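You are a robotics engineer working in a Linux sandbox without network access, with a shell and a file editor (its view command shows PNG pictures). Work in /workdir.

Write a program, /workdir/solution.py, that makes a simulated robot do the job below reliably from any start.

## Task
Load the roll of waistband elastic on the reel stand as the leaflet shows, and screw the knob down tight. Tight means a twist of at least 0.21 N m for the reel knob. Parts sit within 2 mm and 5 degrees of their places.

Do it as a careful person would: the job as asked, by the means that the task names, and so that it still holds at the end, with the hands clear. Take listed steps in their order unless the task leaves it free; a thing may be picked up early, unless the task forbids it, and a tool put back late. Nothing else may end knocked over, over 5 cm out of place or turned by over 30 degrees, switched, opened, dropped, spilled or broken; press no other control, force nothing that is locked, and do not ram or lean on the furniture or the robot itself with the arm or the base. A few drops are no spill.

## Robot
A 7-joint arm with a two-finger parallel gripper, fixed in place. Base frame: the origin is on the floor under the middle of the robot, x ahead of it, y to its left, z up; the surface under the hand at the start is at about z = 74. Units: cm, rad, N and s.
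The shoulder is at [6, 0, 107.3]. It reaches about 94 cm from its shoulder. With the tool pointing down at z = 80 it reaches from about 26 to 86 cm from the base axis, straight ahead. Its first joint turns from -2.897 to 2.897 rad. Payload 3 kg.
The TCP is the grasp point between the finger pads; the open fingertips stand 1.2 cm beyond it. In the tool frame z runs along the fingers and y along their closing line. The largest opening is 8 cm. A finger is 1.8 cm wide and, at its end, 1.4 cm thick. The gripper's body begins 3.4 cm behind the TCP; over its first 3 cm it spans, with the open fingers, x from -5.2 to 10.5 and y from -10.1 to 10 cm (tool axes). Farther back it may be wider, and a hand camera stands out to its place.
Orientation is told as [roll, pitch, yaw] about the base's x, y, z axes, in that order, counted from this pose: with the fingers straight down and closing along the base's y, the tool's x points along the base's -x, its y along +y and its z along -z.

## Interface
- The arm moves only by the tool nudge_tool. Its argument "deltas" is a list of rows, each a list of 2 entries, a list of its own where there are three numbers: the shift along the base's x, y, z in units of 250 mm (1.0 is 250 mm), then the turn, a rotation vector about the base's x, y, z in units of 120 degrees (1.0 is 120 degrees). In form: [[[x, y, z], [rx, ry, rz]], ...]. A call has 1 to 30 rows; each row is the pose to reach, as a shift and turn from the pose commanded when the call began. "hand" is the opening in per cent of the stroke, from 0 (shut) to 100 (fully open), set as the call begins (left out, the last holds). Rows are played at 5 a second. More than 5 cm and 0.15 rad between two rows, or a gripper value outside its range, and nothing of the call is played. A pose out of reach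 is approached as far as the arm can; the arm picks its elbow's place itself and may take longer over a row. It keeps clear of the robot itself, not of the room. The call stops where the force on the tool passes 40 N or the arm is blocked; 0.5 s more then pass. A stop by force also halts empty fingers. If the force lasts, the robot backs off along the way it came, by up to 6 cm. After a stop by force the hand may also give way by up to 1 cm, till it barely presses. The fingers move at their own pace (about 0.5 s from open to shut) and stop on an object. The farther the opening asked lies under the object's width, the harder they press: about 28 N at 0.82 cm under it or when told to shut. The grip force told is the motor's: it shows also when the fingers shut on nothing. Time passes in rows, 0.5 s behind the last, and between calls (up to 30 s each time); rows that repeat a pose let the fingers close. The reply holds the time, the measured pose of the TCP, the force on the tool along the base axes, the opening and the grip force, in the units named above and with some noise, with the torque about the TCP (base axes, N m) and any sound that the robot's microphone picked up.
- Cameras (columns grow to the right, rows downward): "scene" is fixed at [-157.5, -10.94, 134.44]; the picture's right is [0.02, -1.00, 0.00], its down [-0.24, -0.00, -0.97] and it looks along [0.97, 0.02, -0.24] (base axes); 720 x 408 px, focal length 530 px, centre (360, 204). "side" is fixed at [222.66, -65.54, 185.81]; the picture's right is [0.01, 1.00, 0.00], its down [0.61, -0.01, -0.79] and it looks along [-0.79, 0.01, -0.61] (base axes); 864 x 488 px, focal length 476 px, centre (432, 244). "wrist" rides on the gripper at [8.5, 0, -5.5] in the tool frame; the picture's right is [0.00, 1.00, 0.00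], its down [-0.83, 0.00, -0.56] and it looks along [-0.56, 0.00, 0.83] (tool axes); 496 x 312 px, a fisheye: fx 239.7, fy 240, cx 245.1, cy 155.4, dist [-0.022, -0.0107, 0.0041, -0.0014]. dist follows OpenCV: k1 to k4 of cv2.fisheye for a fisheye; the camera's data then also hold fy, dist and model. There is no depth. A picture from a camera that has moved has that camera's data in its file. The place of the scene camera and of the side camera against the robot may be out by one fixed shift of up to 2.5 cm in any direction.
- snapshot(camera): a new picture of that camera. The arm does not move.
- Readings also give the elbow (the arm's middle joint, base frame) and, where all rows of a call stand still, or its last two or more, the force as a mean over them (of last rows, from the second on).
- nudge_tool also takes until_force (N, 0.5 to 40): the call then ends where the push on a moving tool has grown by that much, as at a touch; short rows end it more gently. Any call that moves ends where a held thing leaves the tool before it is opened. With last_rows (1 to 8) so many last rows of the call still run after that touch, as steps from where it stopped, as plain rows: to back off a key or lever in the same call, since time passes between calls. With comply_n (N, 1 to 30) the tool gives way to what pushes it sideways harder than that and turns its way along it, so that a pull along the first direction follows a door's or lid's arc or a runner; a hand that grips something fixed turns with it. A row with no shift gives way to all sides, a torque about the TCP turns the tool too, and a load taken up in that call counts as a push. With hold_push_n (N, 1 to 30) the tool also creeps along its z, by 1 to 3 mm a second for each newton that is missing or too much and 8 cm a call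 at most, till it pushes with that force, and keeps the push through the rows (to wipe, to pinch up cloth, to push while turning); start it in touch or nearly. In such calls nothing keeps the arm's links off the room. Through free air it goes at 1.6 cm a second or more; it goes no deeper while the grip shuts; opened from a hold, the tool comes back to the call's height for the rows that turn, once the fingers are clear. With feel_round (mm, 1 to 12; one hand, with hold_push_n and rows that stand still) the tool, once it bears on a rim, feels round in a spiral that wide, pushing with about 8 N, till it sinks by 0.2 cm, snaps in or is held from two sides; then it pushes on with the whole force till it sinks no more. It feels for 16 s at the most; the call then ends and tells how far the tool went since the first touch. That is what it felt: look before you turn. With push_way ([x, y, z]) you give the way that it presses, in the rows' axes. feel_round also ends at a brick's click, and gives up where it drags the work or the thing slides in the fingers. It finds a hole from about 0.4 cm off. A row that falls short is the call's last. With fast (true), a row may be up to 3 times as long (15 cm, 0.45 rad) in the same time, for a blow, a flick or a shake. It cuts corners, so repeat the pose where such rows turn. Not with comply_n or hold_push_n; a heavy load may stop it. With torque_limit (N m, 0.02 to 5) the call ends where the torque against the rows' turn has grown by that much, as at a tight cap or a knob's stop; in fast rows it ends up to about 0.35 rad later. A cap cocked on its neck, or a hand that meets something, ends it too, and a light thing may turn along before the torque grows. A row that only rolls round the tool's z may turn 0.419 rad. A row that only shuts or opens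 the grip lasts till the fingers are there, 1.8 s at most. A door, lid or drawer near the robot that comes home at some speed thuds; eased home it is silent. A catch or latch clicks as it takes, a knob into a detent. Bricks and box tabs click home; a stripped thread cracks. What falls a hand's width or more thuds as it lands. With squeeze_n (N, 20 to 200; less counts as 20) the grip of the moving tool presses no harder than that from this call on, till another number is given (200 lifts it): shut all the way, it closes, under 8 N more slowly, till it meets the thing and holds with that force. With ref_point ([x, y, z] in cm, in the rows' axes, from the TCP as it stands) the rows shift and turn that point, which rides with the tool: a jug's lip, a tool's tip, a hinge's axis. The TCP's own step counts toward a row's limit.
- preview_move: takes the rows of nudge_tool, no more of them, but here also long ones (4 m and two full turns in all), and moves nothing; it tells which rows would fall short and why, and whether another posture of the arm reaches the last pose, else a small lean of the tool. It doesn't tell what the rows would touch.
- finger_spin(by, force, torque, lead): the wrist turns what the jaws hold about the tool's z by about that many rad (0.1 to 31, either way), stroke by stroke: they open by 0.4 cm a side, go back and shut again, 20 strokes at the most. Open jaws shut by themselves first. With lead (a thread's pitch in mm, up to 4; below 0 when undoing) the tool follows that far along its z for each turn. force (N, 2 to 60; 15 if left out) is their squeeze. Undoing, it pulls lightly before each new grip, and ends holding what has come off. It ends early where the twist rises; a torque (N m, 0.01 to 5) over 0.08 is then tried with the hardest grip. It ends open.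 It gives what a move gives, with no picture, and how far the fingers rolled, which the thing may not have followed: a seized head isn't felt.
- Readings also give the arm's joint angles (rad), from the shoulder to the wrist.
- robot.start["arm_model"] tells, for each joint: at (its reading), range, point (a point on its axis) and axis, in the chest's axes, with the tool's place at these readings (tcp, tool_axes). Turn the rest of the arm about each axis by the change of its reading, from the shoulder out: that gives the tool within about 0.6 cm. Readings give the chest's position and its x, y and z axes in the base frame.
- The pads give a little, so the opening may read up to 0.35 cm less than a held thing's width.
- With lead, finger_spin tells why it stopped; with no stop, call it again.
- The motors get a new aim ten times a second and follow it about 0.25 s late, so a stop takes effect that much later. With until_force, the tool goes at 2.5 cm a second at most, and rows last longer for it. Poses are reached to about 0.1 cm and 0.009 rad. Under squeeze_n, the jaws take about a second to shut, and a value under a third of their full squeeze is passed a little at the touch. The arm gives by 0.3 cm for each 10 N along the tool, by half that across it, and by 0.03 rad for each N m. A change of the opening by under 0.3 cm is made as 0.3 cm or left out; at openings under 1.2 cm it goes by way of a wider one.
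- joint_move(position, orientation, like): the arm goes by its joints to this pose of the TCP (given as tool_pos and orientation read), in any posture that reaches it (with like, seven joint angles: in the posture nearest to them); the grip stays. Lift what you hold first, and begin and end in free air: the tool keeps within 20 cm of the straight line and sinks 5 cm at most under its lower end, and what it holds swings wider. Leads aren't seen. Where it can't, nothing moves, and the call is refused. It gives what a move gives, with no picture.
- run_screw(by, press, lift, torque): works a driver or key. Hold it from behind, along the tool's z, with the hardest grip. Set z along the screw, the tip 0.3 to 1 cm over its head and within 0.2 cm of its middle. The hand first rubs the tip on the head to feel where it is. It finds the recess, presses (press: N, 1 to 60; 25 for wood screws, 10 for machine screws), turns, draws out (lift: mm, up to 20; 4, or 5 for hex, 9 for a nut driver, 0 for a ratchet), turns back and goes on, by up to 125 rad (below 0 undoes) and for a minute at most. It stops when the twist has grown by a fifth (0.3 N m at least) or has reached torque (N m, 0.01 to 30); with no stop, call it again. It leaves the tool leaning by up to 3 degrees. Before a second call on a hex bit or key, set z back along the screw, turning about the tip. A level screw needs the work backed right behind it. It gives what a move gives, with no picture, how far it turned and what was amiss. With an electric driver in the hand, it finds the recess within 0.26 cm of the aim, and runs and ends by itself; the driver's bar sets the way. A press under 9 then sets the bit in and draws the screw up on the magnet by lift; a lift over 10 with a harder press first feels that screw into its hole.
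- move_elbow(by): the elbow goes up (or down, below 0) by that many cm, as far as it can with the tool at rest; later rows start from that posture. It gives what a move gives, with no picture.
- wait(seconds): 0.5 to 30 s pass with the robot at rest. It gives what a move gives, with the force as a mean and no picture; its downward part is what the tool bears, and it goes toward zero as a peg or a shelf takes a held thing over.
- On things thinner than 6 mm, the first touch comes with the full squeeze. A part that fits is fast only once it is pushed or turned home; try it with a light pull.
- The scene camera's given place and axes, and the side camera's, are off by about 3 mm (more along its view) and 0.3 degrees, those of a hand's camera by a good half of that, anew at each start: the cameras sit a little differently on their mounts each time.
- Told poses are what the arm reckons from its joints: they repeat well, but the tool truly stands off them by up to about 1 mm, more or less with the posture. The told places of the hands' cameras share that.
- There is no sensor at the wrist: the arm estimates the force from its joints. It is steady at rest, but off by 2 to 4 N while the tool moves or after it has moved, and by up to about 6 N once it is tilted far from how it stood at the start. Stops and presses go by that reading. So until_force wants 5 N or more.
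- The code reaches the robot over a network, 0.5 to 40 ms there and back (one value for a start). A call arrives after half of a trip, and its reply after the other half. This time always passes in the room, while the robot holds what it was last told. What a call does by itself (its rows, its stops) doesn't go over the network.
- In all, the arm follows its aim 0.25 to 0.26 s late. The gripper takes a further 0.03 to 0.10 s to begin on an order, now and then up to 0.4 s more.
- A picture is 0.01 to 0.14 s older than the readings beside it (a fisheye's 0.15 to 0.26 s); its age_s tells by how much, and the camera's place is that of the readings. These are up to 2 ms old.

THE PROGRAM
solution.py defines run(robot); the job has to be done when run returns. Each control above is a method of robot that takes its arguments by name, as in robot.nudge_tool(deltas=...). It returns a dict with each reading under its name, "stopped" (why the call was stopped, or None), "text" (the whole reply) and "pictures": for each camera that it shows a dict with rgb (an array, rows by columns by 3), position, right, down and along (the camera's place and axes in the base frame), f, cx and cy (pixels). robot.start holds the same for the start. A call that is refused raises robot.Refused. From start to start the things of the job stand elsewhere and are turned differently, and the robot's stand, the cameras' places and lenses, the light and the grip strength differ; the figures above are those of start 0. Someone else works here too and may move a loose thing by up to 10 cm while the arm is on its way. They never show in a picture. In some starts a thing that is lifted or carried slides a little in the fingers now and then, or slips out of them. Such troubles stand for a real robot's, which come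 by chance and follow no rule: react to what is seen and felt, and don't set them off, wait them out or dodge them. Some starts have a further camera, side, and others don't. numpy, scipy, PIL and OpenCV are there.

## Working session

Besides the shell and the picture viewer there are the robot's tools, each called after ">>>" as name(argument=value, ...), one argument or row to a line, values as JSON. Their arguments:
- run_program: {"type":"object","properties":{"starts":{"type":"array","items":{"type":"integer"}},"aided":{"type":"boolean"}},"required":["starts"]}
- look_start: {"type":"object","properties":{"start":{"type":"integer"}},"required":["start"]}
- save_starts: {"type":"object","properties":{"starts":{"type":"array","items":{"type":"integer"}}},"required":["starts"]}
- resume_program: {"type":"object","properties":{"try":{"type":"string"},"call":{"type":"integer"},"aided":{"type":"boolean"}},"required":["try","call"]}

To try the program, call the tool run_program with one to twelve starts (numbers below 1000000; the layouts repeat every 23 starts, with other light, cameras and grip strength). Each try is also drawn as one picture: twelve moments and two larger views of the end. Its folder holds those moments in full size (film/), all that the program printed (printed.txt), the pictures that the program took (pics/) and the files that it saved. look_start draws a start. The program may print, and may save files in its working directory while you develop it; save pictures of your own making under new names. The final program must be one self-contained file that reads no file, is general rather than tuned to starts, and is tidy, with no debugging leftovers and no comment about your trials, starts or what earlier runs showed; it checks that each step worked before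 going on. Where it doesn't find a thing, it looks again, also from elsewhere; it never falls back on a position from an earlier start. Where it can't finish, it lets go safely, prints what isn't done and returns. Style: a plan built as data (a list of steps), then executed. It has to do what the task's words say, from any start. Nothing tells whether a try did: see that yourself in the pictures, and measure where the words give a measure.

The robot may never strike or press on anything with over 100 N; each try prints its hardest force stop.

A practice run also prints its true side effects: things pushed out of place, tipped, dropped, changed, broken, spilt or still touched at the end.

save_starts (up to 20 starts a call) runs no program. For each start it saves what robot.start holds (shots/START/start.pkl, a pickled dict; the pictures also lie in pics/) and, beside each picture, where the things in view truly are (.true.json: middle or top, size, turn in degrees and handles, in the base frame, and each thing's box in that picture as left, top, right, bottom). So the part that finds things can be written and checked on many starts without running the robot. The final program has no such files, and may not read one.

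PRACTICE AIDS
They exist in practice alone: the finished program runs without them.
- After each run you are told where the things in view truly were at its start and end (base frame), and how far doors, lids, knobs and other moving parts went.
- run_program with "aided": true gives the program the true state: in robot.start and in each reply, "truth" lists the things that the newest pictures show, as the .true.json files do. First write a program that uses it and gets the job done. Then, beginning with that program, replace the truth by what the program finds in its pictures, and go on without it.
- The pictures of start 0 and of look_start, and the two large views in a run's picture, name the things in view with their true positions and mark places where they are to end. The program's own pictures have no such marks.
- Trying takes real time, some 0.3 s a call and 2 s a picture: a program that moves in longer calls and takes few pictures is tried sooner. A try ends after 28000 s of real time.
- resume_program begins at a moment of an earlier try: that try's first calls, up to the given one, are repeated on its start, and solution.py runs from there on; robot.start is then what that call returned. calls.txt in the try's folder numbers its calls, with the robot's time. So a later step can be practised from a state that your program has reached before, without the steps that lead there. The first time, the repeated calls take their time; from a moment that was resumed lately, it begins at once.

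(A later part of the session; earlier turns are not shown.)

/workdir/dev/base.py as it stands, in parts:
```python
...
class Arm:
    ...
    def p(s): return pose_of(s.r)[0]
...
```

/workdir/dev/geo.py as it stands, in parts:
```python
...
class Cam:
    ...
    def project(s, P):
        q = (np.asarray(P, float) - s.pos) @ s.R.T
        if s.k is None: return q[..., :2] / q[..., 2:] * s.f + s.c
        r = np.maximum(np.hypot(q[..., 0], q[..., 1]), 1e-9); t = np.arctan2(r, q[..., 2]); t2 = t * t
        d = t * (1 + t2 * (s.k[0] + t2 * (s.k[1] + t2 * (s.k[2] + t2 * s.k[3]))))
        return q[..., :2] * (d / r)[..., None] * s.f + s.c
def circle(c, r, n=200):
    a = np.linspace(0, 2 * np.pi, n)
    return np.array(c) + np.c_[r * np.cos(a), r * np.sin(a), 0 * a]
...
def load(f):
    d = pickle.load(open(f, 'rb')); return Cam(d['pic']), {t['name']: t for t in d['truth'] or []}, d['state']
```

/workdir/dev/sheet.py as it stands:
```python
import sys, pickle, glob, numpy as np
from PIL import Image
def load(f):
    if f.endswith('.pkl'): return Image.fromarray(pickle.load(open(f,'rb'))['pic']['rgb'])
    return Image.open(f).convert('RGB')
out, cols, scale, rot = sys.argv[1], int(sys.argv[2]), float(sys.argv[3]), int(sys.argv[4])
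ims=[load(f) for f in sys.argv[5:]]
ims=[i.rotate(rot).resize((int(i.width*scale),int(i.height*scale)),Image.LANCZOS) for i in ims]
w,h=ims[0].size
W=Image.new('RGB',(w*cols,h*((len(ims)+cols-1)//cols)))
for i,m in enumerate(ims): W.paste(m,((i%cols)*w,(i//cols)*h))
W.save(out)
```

>>> run_program(
  starts=[20],
  aided=true,
)

```text
start 20: the program ran to its end; ended at 130 s after 101 calls; force stops 0; side effects: none; picture: runs/005_start20/film.png
truly, at the start (base frame, cm): reel stand middle [60.3, -24.1, 78.4], turned -83.0 degrees; lower flange middle [50.5, 3.7, 76.1], turned -19.0 degrees; reel core middle [53.5, -41.0, 76.0], turned -90.0 degrees; elastic roll middle [69.5, -51.2, 76.0], turned -175.0 degrees; upper flange middle [70.5, -4.5, 75.8], turned -90.0 degrees; reel knob middle [53.5, -49.0, 75.8], turned -90.0 degrees; flange board middle [62.5, -4.5, 74.4], turned -90.0 degrees
truly, at the end (base frame, cm): reel stand middle [60.3, -24.1, 78.4], turned -83.0 degrees; lower flange middle [50.5, 3.7, 76.1], turned -19.0 degrees; reel core middle [53.5, -41.0, 76.0], turned -90.0 degrees; elastic roll middle [69.5, -51.2, 76.0], turned -175.0 degrees; upper flange middle [70.5, -4.5, 75.8], turned -90.0 degrees; reel knob middle [53.5, -49.0, 75.8], turned -90.0 degrees; elastic board middle [61.0, -44.5, 74.4], turned -90.0 degrees; flange board middle [62.5, -4.5, 74.4], turned -90.0 degrees; leaflet middle [89.5, -24.5, 87.3], turned -90.0 degrees
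ize': [14.4, 14.4, 8.8], 'yaw': -83.0, 'tilt': 0, 'foot_top_z': [74.0, 82.8]}, {'name': 'lower flange', 'centre': [50.5, 3.7, 76.1], 'size': [14.0, 14.0, 2.6], 'yaw': -19.0, 'tilt': 0, 'foot_top_z': [74.8, 77.4]}, {'name': 'reel core', 'centre': [53.5, -41.0, 76.0], 'size': [5.0, 5.0, 2.5], 'yaw': -90.0, 'tilt': 0, 'foot_top_z': [74.8, 77.3]}, {'name': 'elastic roll', 'centre': [69.5, -51.2, 76.0], 'size': [11.1, 11.1, 2.5], 'yaw': -175.0, 'tilt': 0, 'foot_top_z': [74.8, 77.3]}, {'name': 'upper flange', 'centre': [70.5, -4.5, 75.8], 'size': [14.0, 14.0, 2.1], 'yaw': -90.0, 'tilt': 0, 'foot_top_z': [74.8, 76.9]}, {'name': 'reel knob', 'centre': [53.5, -49.0, 75.8], 'size': [3.2, 3.2, 2.1], 'yaw': -90.0, 'tilt': 0, 'foot_top_z': [74.8, 76.9]}, {'name': 'elastic board', 'centre': [61.0, -44.5, 74.4], 'size': [17.0, 26.0, 0.8], 'yaw': -90.0, 'tilt': 0, 'foot_top_z': [74.0, 74.8]}, {'name': 'flange board', 'centre': [62.5, -4.5, 74.4], 'size': [17.0, 31.0, 0.8], 'yaw': -90.0, 'tilt': 0, 'foot_top_z': [74.0, 74.8]}, {'name': 'leaflet', 'centre': [89.5, -24.5, 87.3], 'size': [42.0, 19.3, 26.5], 'yaw': -90.0, 'tilt': 0, 'foot_top_z': [74.0, 100.5]}], 'pictures': {}}
{'stopped': None, 'text': 'every row is in reach', 'every row is in reach': '', 'truth': [{'name': 'reel stand', 'centre': [60.3, -24.1, 78.4], 'size': [14.4, 14.4, 8.8], 'yaw': -83.0, 'tilt': 0, 'foot_top_z': [74.0, 82.8]}, {'name': 'lower flange', 'centre': [50.5, 3.7, 76.1], 'size': [14.0, 14.0, 2.6], 'yaw': -19.0, 'tilt': 0, 'foot_top_z': [74.8, 77.4]}, {'name': 'reel core', 'centre': [53.5, -41.0, 76.0], 'size': [5.0, 5.0, 2.5], 'yaw': -90.0, 'tilt': 0, 'foot_top_z': [74.8, 77.3]}, {'name': 'elastic roll', 'centre': [69.5, -51.2, 76.0], 'size': [11.1, 11.1, 2.5], 'yaw': -175.0, 'tilt': 0, 'foot_top_z': [74.8, 77.3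]}, {'name': 'upper flange', 'centre': [70.5, -4.5, 75.8], 'size': [14.0, 14.0, 2.1], 'yaw': -90.0, 'tilt': 0, 'foot_top_z': [74.8, 76.9]}, {'name': 'reel knob', 'centre': [53.5, -49.0, 75.8], 'size': [3.2, 3.2, 2.1], 'yaw': -90.0, 'tilt': 0, 'foot_top_z': [74.8, 76.9]}, {'name': 'elastic board', 'centre': [61.0, -44.5, 74.4], 'size': [17.0, 26.0, 0.8], 'yaw': -90.0, 'tilt': 0, 'foot_top_z': [74.0, 74.8]}, {'name': 'flange board', 'centre': [62.5, -4.5, 74.4], 'size': [17.0, 31.0, 0.8], 'yaw': -90.0, 'tilt': 0, 'foot_top_z': [74.0, 74.8]}, {'name': 'leaflet', 'centre': [89.5, -24.5, 87.3], 'size': [42.0, 19.3, 26.5], 'yaw': -90.0, 'tilt': 0, 'foot_top_z': [74.0, 100.5]}], 'pictures': {}}
```

```bash
cd /workdir; tail -n 62 runs/005_start20/printed.txt | cut -c1-330; python3 dev/sheet.py /tmp/b.png 5 0.8 0 runs/005_start20/snap_0*.pkl
```

```text
go [70.5 -4.5 92. ] -> [70.5, -4.55, 92.0] [-0.004, 0.005, -0.007] F [-2.1, -0.6, 0.7] gap 8.0 0.0 stop None q [0.801, 0.787, -1.038, 1.775, 0.773, 1.056, -0.52] t 110.8
{'reel stand': {'name': 'reel stand', 'centre': [60.3, -24.1, 78.4], 'size': [14.4, 14.4, 8.8], 'yaw': -83.0, 'tilt': 0, 'foot_top_z': [74.0, 82.8]}, 'lower flange': {'name': 'lower flange', 'centre': [50.5, 3.7, 76.1], 'size': [14.0, 14.0, 2.6], 'yaw': -19.0, 'tilt': 0, 'foot_top_z': [74.8, 77.4]}, 'reel core': {'name': 'reel c
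go [ 58. -25.  90.] -> [57.95, -25.05, 89.98] [0.005, -0.004, 0.0] F [1.2, 1.7, 1.2] gap 8.0 0.0 stop None q [0.604, 0.679, -1.119, 2.066, 0.801, 0.915, -0.972] t 112.8
go [ 58. -25.  90.] -> [58.04, -24.88, 90.01] [0.002, -0.003, 0.0] F [-0.7, -0.4, 0.8] gap 8.0 0.1 stop None q [0.607, 0.679, -1.121, 2.068, 0.801, 0.913, -0.969] t 113.5
go [ 58. -25.  90.] -> [58.03, -25.05, 90.0] [0.0, 0.005, 0.002] F [-1.4, -0.5, 1.7] gap 8.0 0.0 stop None q [0.604, 0.684, -1.121, 2.061, 0.794, 0.922, -0.965] t 114.2
go [ 58. -25.  90.] -> [58.04, -25.06, 90.01] [0.0, 0.005, 0.002] F [-1.2, -0.7, 1.6] gap 8.0 0.0 stop None q [0.604, 0.684, -1.121, 2.061, 0.794, 0.92, -0.965] t 115.0
go [ 58. -25.  90.] -> [57.98, -24.95, 90.02] [-0.005, -0.007, 0.0] F [-1.6, -0.4, 0.8] gap 8.0 0.1 stop None q [0.613, 0.679, -1.122, 2.073, 0.801, 0.902, -0.969] t 115.7
go [ 58. -25.  90.] -> [57.97, -24.96, 90.0] [0.004, -0.004, 0.002] F [-0.9, 0.0, 1.5] gap 8.0 0.1 stop None q [0.606, 0.677, -1.119, 2.068, 0.799, 0.911, -0.97] t 116.4
zero [57.96, -24.98, 90.0] [0.002, -0.004, 0.0]
zero [57.96, -24.98, 90.0] [0.002, -0.004, 0.0]
zero [57.96, -24.98, 90.0] [0.002, -0.004, 0.0]
zero [57.96, -24.98, 90.0] [0.002, -0.004, 0.0]
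step .05 [57.96, -24.98, 90.0] [0.002, -0.004, 0.0]
step .05 [58.07, -24.96, 89.99] [0.002, -0.004, 0.0]
step .05 [58.07, -24.97, 90.0] [0.002, -0.004, 0.0]
step .05 [58.15, -24.98, 90.0] [0.004, -0.004, 0.0]
step .05 [58.15, -24.98, 90.02] [0.002, -0.004, 0.0]
step .05 [58.25, -24.96, 90.01] [0.002, -0.004, 0.0]
step z-1 [58.24, -25.01, 88.97] [0.002, -0.004, 0.002]
step z-1 [58.22, -25.02, 88.05] [0.004, -0.004, 0.0]
step z-1 [58.23, -25.01, 86.99] [0.002, -0.004, 0.0]
step z-1 [58.21, -25.0, 86.0] [0.004, -0.004, 0.0]
clock: 127.9
tool_pos: [58.2, -24.99, 86.01]
orientation: [0.002, -0.004, 0.0]
force: [0.0, -0.8, 2.8]
mean force: [-0.05, -0.71, 2.83]
torque: [0.15, 0.05, 0.06]
finger_gap: 8.0
grasp_force: 0.0
joint angles: [0.532, 0.733, -1.019, 2.058, 0.864, 0.853, -1.002]
elbow: [30.5, 6.3, 127.92]
chest position: [0.02, -0.01, 107.3]
chest axes: [[1.0, 0.0, 0.0], [0.0, 1.0, 0.0], [0.0, 0.0, 1.0]]
clock: 129.2
tool_pos: [58.25, -24.94, 88.55]
orientation: [0.0, 0.002, 0.002]
force: [-1.1, 0.6, -0.4]
mean force: [-1.19, 0.6, 0.03]
torque: [0.02, 0.03, -0.01]
finger_gap: 0.0
grasp_force: 21.0
joint angles: [0.579, 0.707, -1.084, 2.058, 0.824, 0.897, -0.979]
elbow: [29.61, 6.71, 128.81]
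joints allow a turn about the tool's z of: [3.142, -2.967]
chest position: [0.02, -0.01, 107.3]
chest axes: [[1.0, 0.0, 0.0], [0.0, 1.0, 0.0], [0.0, 0.0, 1.0]]
clock: 130.2
tool_pos: [58.25, -24.94, 88.55]
orientation: [0.0, 0.002, 0.002]
force: [-1.2, 0.6, -0.3]
mean force: [-1.19, 0.57, -0.26]
torque: [0.01, 0.02, -0.01]
finger_gap: 3.2
grasp_force: 0.0
joint angles: [0.579, 0.707, -1.084, 2.058, 0.824, 0.897, -0.979]
elbow: [29.61, 6.71, 128.81]
joints allow a turn about the tool's z of: [3.142, -2.967]
chest position: [0.02, -0.01, 107.3]
chest axes: [[1.0, 0.0, 0.0], [0.0, 1.0, 0.0], [0.0, 0.0, 1.0]]
{'stopped': None, 'text': 'would fall short: row 1 (row 1: the arm is stretched; short by 16.4 cm and 0.0 rad; no clear posture reaches the last pose from here)', 'would fall short': 'row 1 (row 1: the arm is stretched; short by 16.4 cm and 0.0 rad; no clear posture reaches the last pose from here)', 'truth': [{'name': 'reel sta
{'stopped': None, 'text': 'every row is in reach', 'every row is in reach': '', 'truth': [{'name': 'reel stand', 'centre': [60.3, -24.1, 78.4], 'size': [14.4, 14.4, 8.8], 'yaw': -83.0, 'tilt': 0, 'foot_top_z': [74.0, 82.8]}, {'name': 'lower flange', 'centre': [50.5, 3.7, 76.1], 'size': [14.0, 14.0, 2.6], 'yaw': -19.0, 'tilt': 0,
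```

View /tmp/b.png

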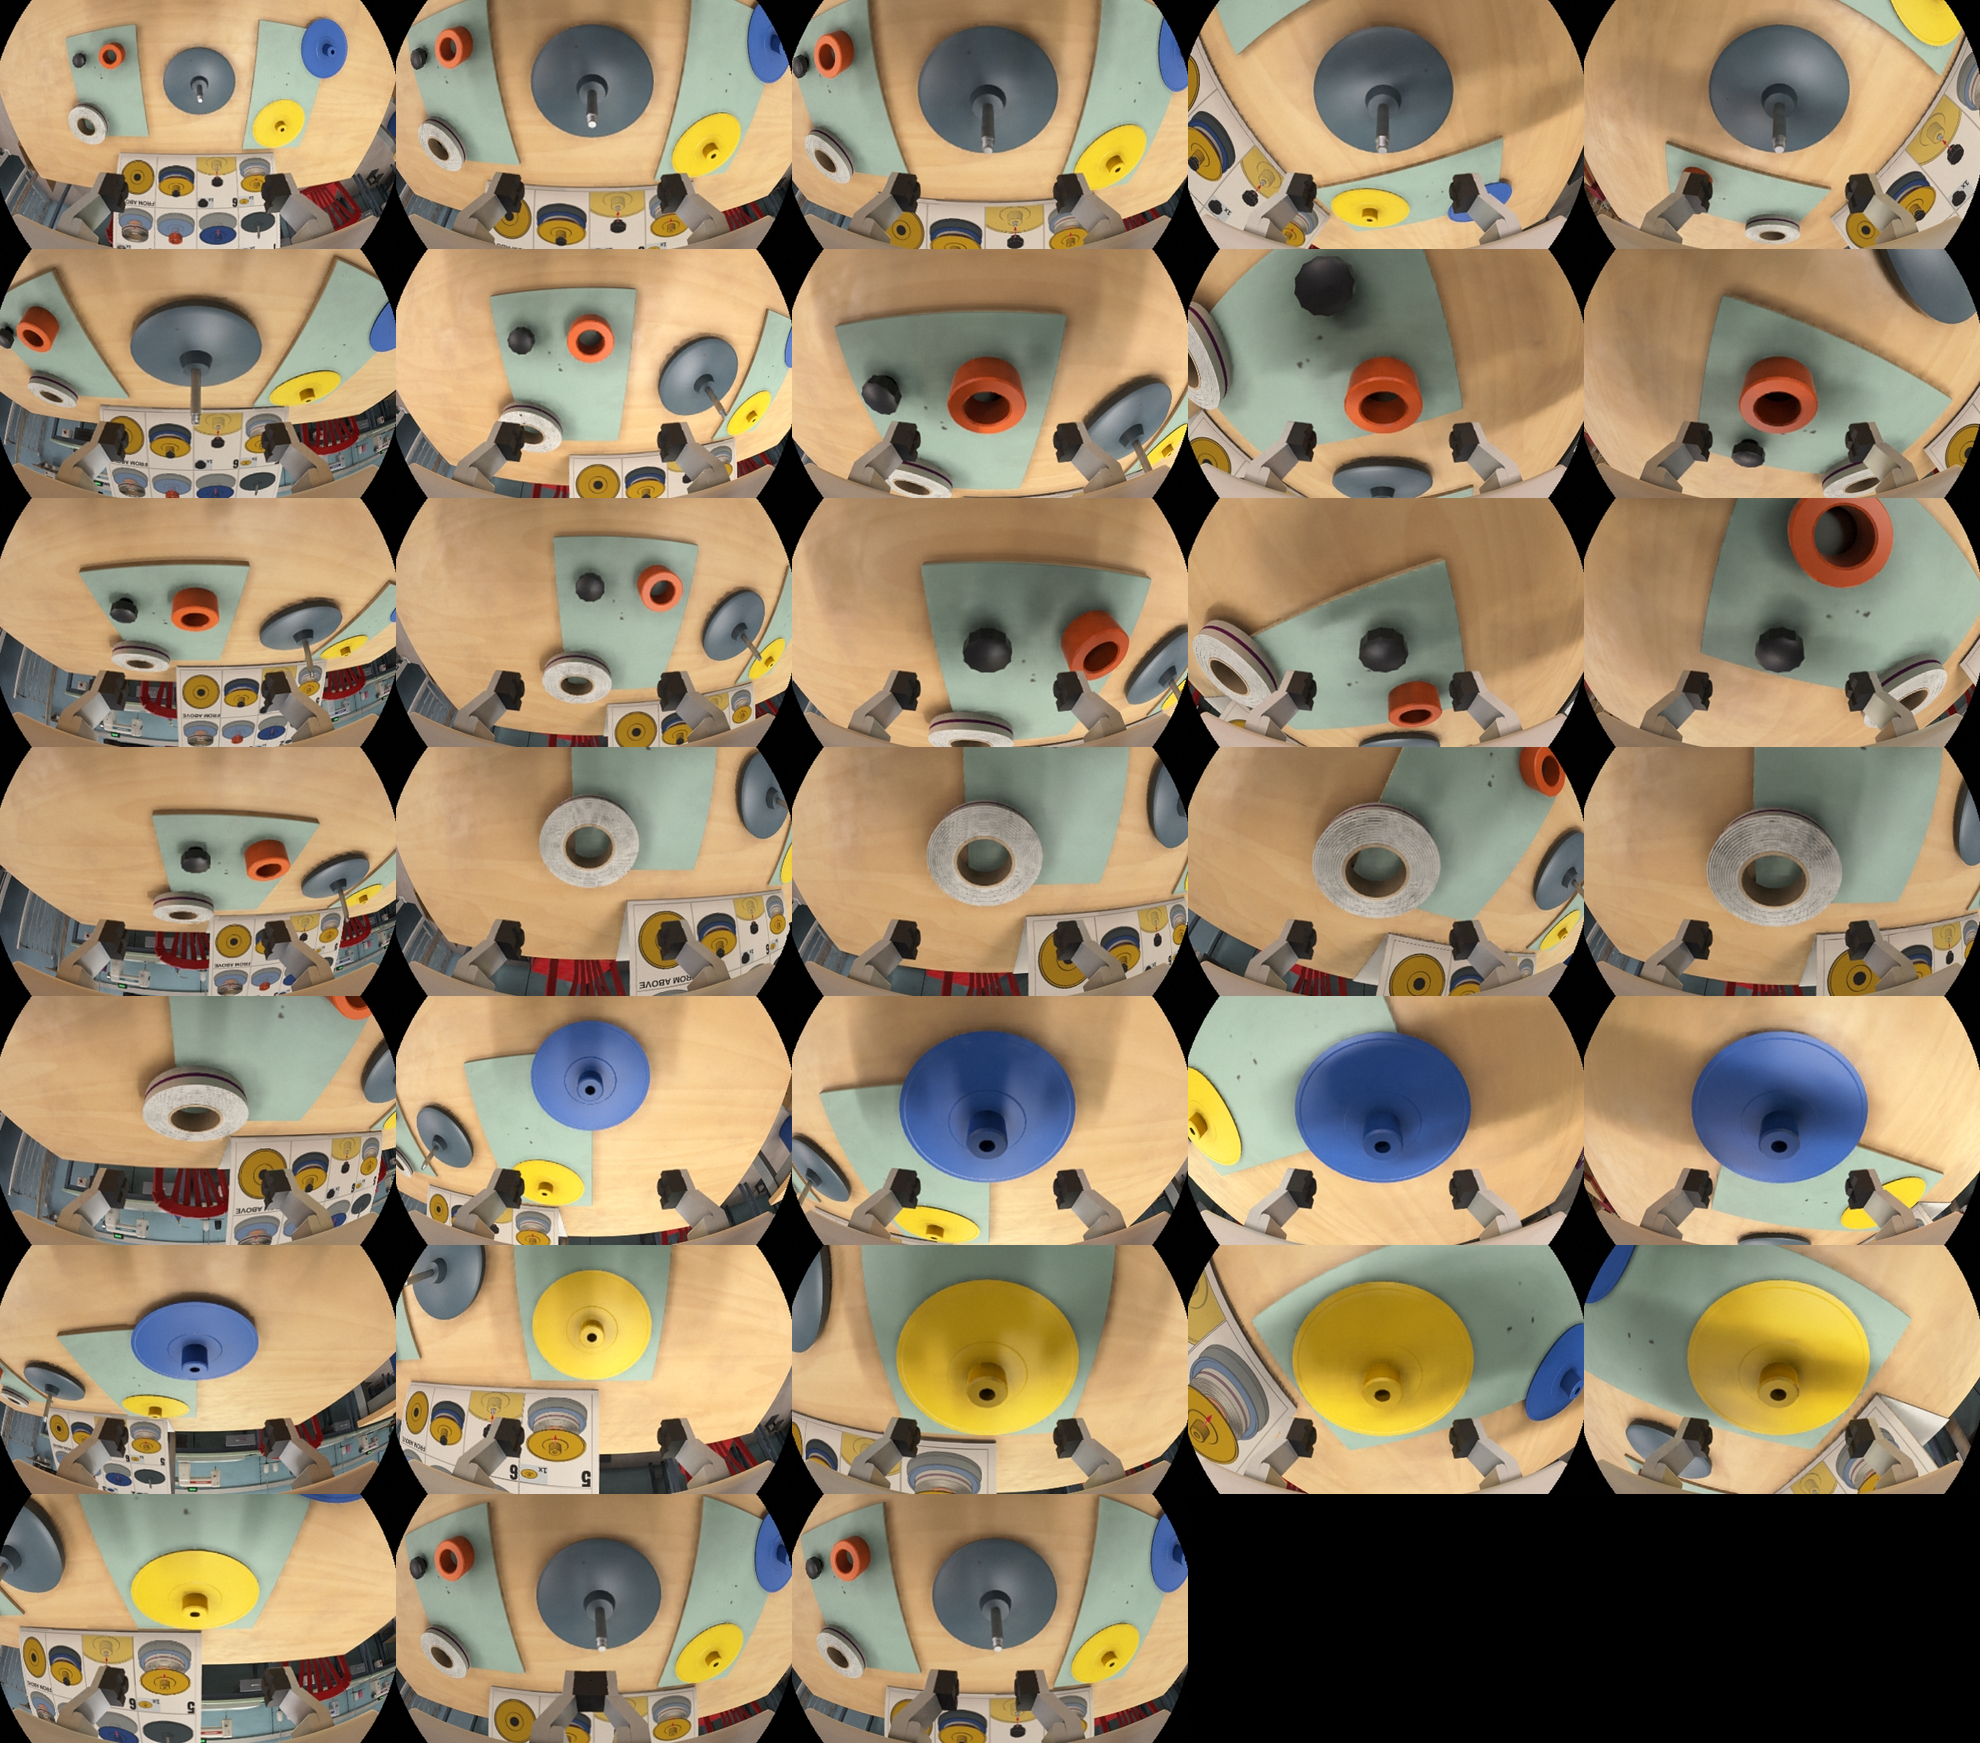

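```bash
cd /workdir; cat > /tmp/m.py <<'EOF'
import sys; sys.path.insert(0,'/workdir/dev')
from geo import *
import glob
tiles=[]
for n,box in [(5,(190,90,310,240)),(2,(190,80,310,230)),(15,(200,100,290,212)),(13,(200,130,290,242)),(9,(185,115,305,265)),(31,(185,162,305,312)),(32,(185,162,305,312)),(22,(185,80,305,230))]:
    cam,T,st=load(glob.glob('/workdir/runs/005_start20/snap_%03d*'%n)[0])
    im=cam.rgb[box[1]:box[3],box[0]:box[2]]
    im=(255*(im/255.)**0.7).astype(np.uint8)
    tiles.append(cv2.resize(im,(480,600),interpolation=cv2.INTER_CUBIC))
cv2.imwrite('/tmp/a.png',np.vstack([np.hstack(tiles[:4]),np.hstack(tiles[4:])])[...,::-1])
EOF
python3 /tmp/m.py
```

```text
(no output)
```

View /tmp/a.png

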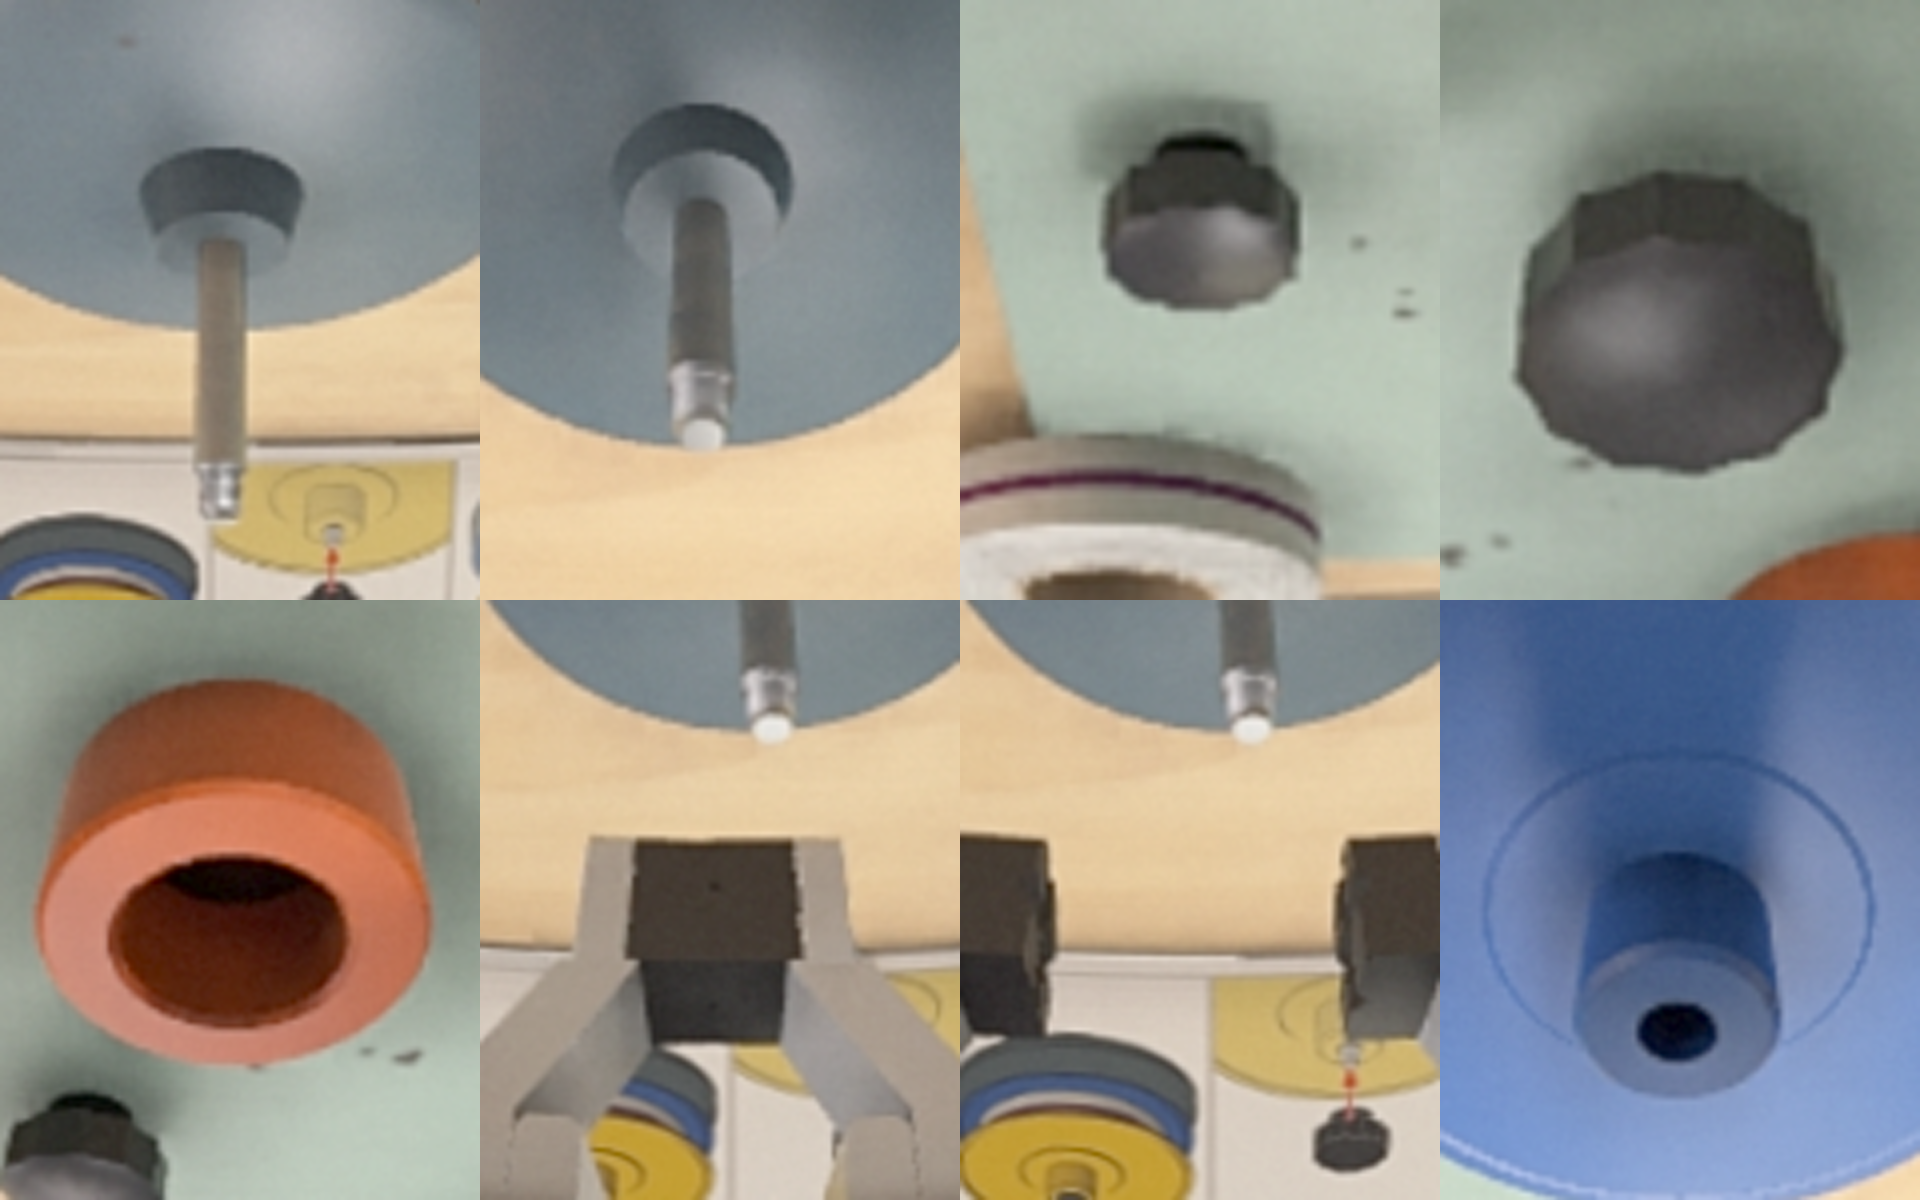

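```bash
cd /workdir; cat > dev/meas.py <<'EOF'
import sys; sys.path.insert(0,'/workdir/dev')
from geo import *
import glob, copy
from scipy.spatial.transform import Rotation as Rot
from scipy.optimize import least_squares
from scipy.ndimage import gaussian_filter1d
def corrected(cam, x):
    c = copy.copy(cam); c.pos = cam.pos + x[:3] @ cam.R; c.R = Rot.from_rotvec(x[3:6]).as_matrix() @ cam.R; return c
def arc(cam, c, r, h, mode, n=72):
    a = np.arange(n) * 2 * np.pi / n
    e = np.c_[np.cos(a), np.sin(a), 0 * a]
    P = np.array([c[0], c[1], c[2] + h]) + r * e
    v = cam.pos - P; facing = (v * e).sum(1) / np.linalg.norm(v, axis=1)
    keep = {'all': facing < 9, 'far': facing < -0.05, 'near': facing > 0.05}[mode]
    return e[keep]
def edges(cam, P, e, L):
    uv = cam.project(P); t = cam.project(P + 0.01 * np.c_[-e[:, 1], e[:, 0], e[:, 2]]) - uv; t /= np.linalg.norm(t, axis=1)[:, None]
    n = np.c_[t[:, 1], -t[:, 0]]; n *= np.sign(((cam.project(P + 0.01 * e) - uv) * n).sum(1))[:, None]
    s = np.arange(-L - 2, L + 2.01, 0.25)
    img = cam.rgb.astype(np.float32)
    prof = 0
    for k in (-1.5, -.5, .5, 1.5):
        q = (uv[:, None] + s[None, :, None] * n[:, None] + k * t[:, None]).astype(np.float32)
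        prof = prof + cv2.remap(img, q[..., 0], q[..., 1], cv2.INTER_CUBIC) / 4
    g = np.linalg.norm(gaussian_filter1d(prof, 2.5, axis=1, order=1), axis=2)[:, 8:-8]; s = s[8:-8]
    i = np.clip(g.argmax(1), 1, len(s) - 2); k = np.arange(len(g))
    a, b, c = g[k, i - 1], g[k, i], g[k, i + 1]
    off = s[i] + 0.25 * np.clip(0.5 * (a - c) / np.minimum(a - 2 * b + c, -1e-9), -1, 1)
    ok = (uv[:, 0] > 5) & (uv[:, 0] < 490) & (uv[:, 1] > 5) & (uv[:, 1] < 215) & (np.abs(off) < L - .3)
    return uv + off[:, None] * n, n, ok, b
RINGS = {'lower flange': [[7, .3, 'far'], [7, 0, 'near'], [.54, 2.6, 'all']], 'upper flange': [[7, .3, 'far'], [7, 0, 'near'], [.54, 2.1, 'all']]}
def gather(views, x, C, RINGS, L):
    obs = []
    for cam0, name in views:
        cam = corrected(cam0, x)
        for j, (r, h, mode) in enumerate(RINGS[name]):
            e = arc(cam, C[name], r, h, mode, 120 if r > 3 else 36)
            if len(e) < 3: continue
            q, n, ok, st = edges(cam, C[name] + [0, 0, h] + r * e, e, L)
            obs.append((cam0, name, j, e[ok], q[ok], n[ok]))
    return obs
def resid(obs, x, C, RINGS):
    return [((corrected(cam, x).project(C[name] + [0, 0, RINGS[name][j][1]] + RINGS[name][j][0] * e) - q) * n).sum(1) for cam, name, j, e, q, n in obs]
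if __name__ == '__main__':
    views = []; C = {}
    for f in sorted(glob.glob(sys.argv[1] + '/snap_*flange*')):
        cam, T, st = load(f); name = 'lower flange' if 'lower' in f else 'upper flange'
        views.append((cam, name)); C[name] = np.array(T[name]['centre'][:2] + [74.8])
    C0 = copy.deepcopy(C); x = np.zeros(6); names = list(C)
    for L in (8, 5, 3, 2, 2):
        obs = gather(views, x, C, RINGS, L)
        def unpack(p):
            R = copy.deepcopy(RINGS)
            for i, n in enumerate(names):
                R[n][0][0] = R[n][1][0] = p[12]; R[n][0][1] = p[13]; R[n][1][1] = p[14]; R[n][2][0] = p[15 + i]
            return p[:6], {n: p[6 + 3 * i:9 + 3 * i] for i, n in enumerate(names)}, R
        p0 = np.r_[x, np.concatenate([C[n] for n in names]), RINGS[names[0]][0][0], RINGS[names[0]][0][1], RINGS[names[0]][1][1], RINGS[names[0]][2][0], RINGS[names[1]][2][0]]
        s = least_squares(lambda p: np.concatenate(resid(obs, *unpack(p))), p0, loss='cauchy', f_scale=0.3)
        x, C, RINGS = unpack(s.x)
        print(L, np.round(x[:3], 3), np.round(np.degrees(x[3:]), 3), [np.round(C[n] - C0[n], 3) for n in names], np.round(s.x[12:], 3), np.median(np.abs(s.fun)))
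    for o, r in zip(obs, resid(obs, x, C, RINGS)): print(o[1], o[2], len(r), np.round([np.mean(r), np.std(r)], 2))
    np.save(sys.argv[1] + '/cal.npy', x)
EOF
python3 dev/meas.py runs/005_start20; python3 dev/meas.py runs/004_start5
```

```text
8 [ 0.083 -0.029  0.154] [-0.166  0.126 -0.128] [array([ 0.079,  0.034, -0.127]), array([ 0.083,  0.036, -0.116])] [6.978 0.278 0.338 0.511 0.514] 0.15179314095654495
5 [ 0.072 -0.027  0.148] [-0.164  0.081 -0.078] [array([ 0.079,  0.037, -0.12 ]), array([ 0.082,  0.037, -0.107])] [6.98  0.274 0.329 0.514 0.516] 0.15290799507083977
3 [ 0.072 -0.024  0.145] [-0.165  0.084 -0.085] [array([ 0.079,  0.037, -0.116]), array([ 0.082,  0.037, -0.103])] [6.979 0.275 0.326 0.514 0.516] 0.15097390546973505
2 [ 0.072 -0.025  0.145] [-0.164  0.083 -0.083] [array([ 0.079,  0.037, -0.117]), array([ 0.082,  0.037, -0.103])] [6.979 0.274 0.326 0.514 0.516] 0.15153028289680925
2 [ 0.072 -0.025  0.145] [-0.164  0.083 -0.084] [array([ 0.079,  0.037, -0.116]), array([ 0.082,  0.037, -0.103])] [6.979 0.275 0.326 0.514 0.516] 0.15155362118171214
lower flange 0 90 [0.06 0.13]
lower flange 1 13 [0.06 0.09]
lower flange 2 36 [0.06 0.21]
lower flange 0 63 [-0.04  0.14]
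lower flange 1 17 [-0.06  0.09]
lower flange 2 36 [-0.16  0.22]
lower flange 0 62 [-0.09  0.26]
lower flange 1 18 [-0.2   0.42]
lower flange 2 36 [-0.17  0.34]
lower flange 0 61 [-0.12  0.85]
lower flange 1 16 [-1.   0.3]
lower flange 2 36 [-0.17  0.87]
lower flange 0 73 [0.08 0.11]
lower flange 1 41 [-0.1   0.13]
lower flange 2 36 [0.28 0.09]
upper flange 0 89 [-0.07  0.14]
upper flange 1 13 [-0.04  0.15]
upper flange 2 36 [0.14 0.13]
upper flange 0 60 [-0.05  0.11]
upper flange 1 17 [0.23 0.15]
upper flange 2 36 [-0.13  0.17]
upper flange 0 57 [0.21 0.17]
upper flange 1 18 [-0.02  0.17]
upper flange 2 36 [-0.15  0.32]
upper flange 0 60 [-0.02  0.15]
upper flange 1 17 [0.04 0.11]
upper flange 2 36 [-0.14  0.32]
upper flange 0 72 [-0.12  0.33]
upper flange 1 41 [0.14 0.18]
upper flange 2 36 [0.25 0.22]
8 [ 27.248  10.553 -24.426] [ 0.135 -0.66   0.762] [array([-4.988, 27.467, 25.965]), array([-4.879, 27.557, 25.908])] [6.979 0.283 0.265 0.503 0.495] 0.12874655967326043
5 [ 28.348  11.457 -22.818] [ 0.123  3.918 -5.941] [array([-3.411, 27.368, 25.146]), array([-3.294, 27.439, 25.091])] [7.05  0.286 0.248 0.531 0.525] 0.11322731779276857
3 [ 37.192  14.967 -28.811] [ 0.031  5.514 -8.257] [array([-3.946, 35.788, 32.063]), array([-3.808, 35.86 , 32.007])] [6.989 0.278 0.29  0.527 0.52 ] 0.10438948476928056
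2 [ 35.929  15.21  -26.518] [  0.051   8.376 -12.475] [array([-2.613, 33.792, 30.299]), array([-2.478, 33.852, 30.252])] [7.008 0.279 0.284 0.528 0.521] 0.10612043764623402
2 [ 36.474  15.789 -26.252] [  0.057   9.672 -14.376] [array([-2.07 , 34.008, 30.395]), array([-1.933, 34.061, 30.349])] [6.989 0.277 0.307 0.527 0.521] 0.10339239537891332
lower flange 0 88 [0.06 0.15]
lower flange 1 11 [0.13 0.14]
lower flange 2 36 [0.23 0.3 ]
lower flange 0 58 [-0.02  0.12]
lower flange 1 17 [-0.02  0.12]
lower flange 2 36 [-0.04  0.1 ]
upper flange 0 89 [-0.05  0.14]
upper flange 1 11 [-0.03  0.09]
upper flange 2 36 [0.16 0.09]
upper flange 0 52 [-0.    0.16]
upper flange 1 19 [-0.    0.13]
upper flange 2 36 [-0.17  0.22]
```

```bash
cd /workdir; cat > /tmp/m2.py <<'EOF'
import sys; sys.path.insert(0,'/workdir/dev')
from meas import *
x=np.load('/workdir/runs/005_start20/cal.npy')
RG={'reel stand':[[7.2,0.9,'far'],[7.2,0.9,'near'],[1.8,0.9,'near'],[1.4,2.0,'near'],[.5,2.0,'near'],[.5,7.8,'near'],[.3,8.8,'all']],
    'reel core':[[2.5,2.4,'far'],[2.5,0.1,'near'],[2.4,2.5,'near'],[1.4,2.5,'all']],
    'reel knob':[[1.52,2.0,'far'],[1.52,0.9,'near']],
    'elastic roll':[[5.5,2.5,'far'],[5.5,2.5,'near'],[2.55,2.5,'all']],
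    'lower flange':[[1.3,2.5,'far'],[1.3,.3,'near'],[2.65,.3,'near']],
    'upper flange':[[1.2,2.0,'far'],[1.2,.3,'near']]}
tiles=[]
for name in RG:
    views=[]
    for f in sorted(glob.glob('/workdir/runs/005_start20/snap_*%s*'%name.replace(' ','_'))):
        cam,T,st=load(f); views.append((cam,name))
    C={name:np.array(T[name]['centre'][:2]+[T[name]['foot_top_z'][0]])+[.08,.035,-.11]}; C0=C[name].copy()
    R=RG
    for L in (4,3,2,2):
        obs=gather(views,x,C,R,L)
        def unpack(p):
            return x,{name:np.r_[p[:2],C0[2]]},{name:[[p[2+2*j],p[3+2*j],m[2]] for j,m in enumerate(R[name])]}
        p0=np.r_[C[name][:2],np.array([m[:2] for m in R[name]]).ravel()]
        s=least_squares(lambda p: np.concatenate(resid(obs,*unpack(p))),p0,loss='cauchy',f_scale=.3)
        _,C,R=unpack(s.x)
    print(name,np.round(C[name]-C0,3),[(round(float(a),3),round(float(b),3),c) for a,b,c in R[name]],np.median(np.abs(s.fun)))
    for vi in (1,4):
        cam=corrected(views[vi][0],x); S=6
        cu=cam.project(C[name]+[0,0,{'reel stand':4}.get(name,1.2)])
        hw={'reel stand':85,'elastic roll':85}.get(name,55); S=480/(2*hw)
        M=np.array([[S,0,240-S*cu[0]],[0,S,240-S*cu[1]]])
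        im=cv2.warpAffine((255*(cam.rgb/255.)**.7).astype(np.uint8),M,(480,480),flags=cv2.INTER_CUBIC)
        for r,h,m in R[name]:
            for u in cam.project(C[name]+[0,0,h]+r*arc(cam,C[name],r,h,m,36)):
                u=M@np.r_[u,1]; cv2.circle(im,(int(round(u[0])),int(round(u[1]))),1,(0,255,0),-1)
        tiles.append(im)
cv2.imwrite('/tmp/a.png',np.vstack([np.hstack(tiles[i:i+4]) for i in (0,4,8)])[...,::-1])
EOF
python3 /tmp/m2.py
```

```text
reel stand [0.049 0.034 0.   ] [(7.18, 1.263, 'far'), (7.141, 0.352, 'near'), (1.783, 1.705, 'near'), (1.391, 2.991, 'near'), (0.156, 1.455, 'near'), (0.462, 7.746, 'near'), (0.286, 8.793, 'all')] 0.1259009019288504
reel core [ 0.007 -0.002  0.   ] [(2.455, 2.431, 'far'), (2.503, 0.173, 'near'), (2.514, 2.434, 'near'), (1.438, 2.386, 'all')] 0.2322182308234487
reel knob [ 0.008 -0.004  0.   ] [(1.515, 1.915, 'far'), (1.549, 0.907, 'near')] 0.246603567838262
elastic roll [ 0.04 -0.02  0.  ] [(5.476, 2.363, 'far'), (5.481, 2.367, 'near'), (2.544, 2.478, 'all')] 0.2425917924419872
lower flange [ 0.057 -0.001  0.   ] [(1.401, 2.369, 'far'), (1.43, 0.269, 'near'), (2.933, 0.324, 'near')] 0.31328974271249493
upper flange [ 0.012 -0.013  0.   ] [(1.247, 2.077, 'far'), (1.404, 0.322, 'near')] 0.22979417262303292
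```

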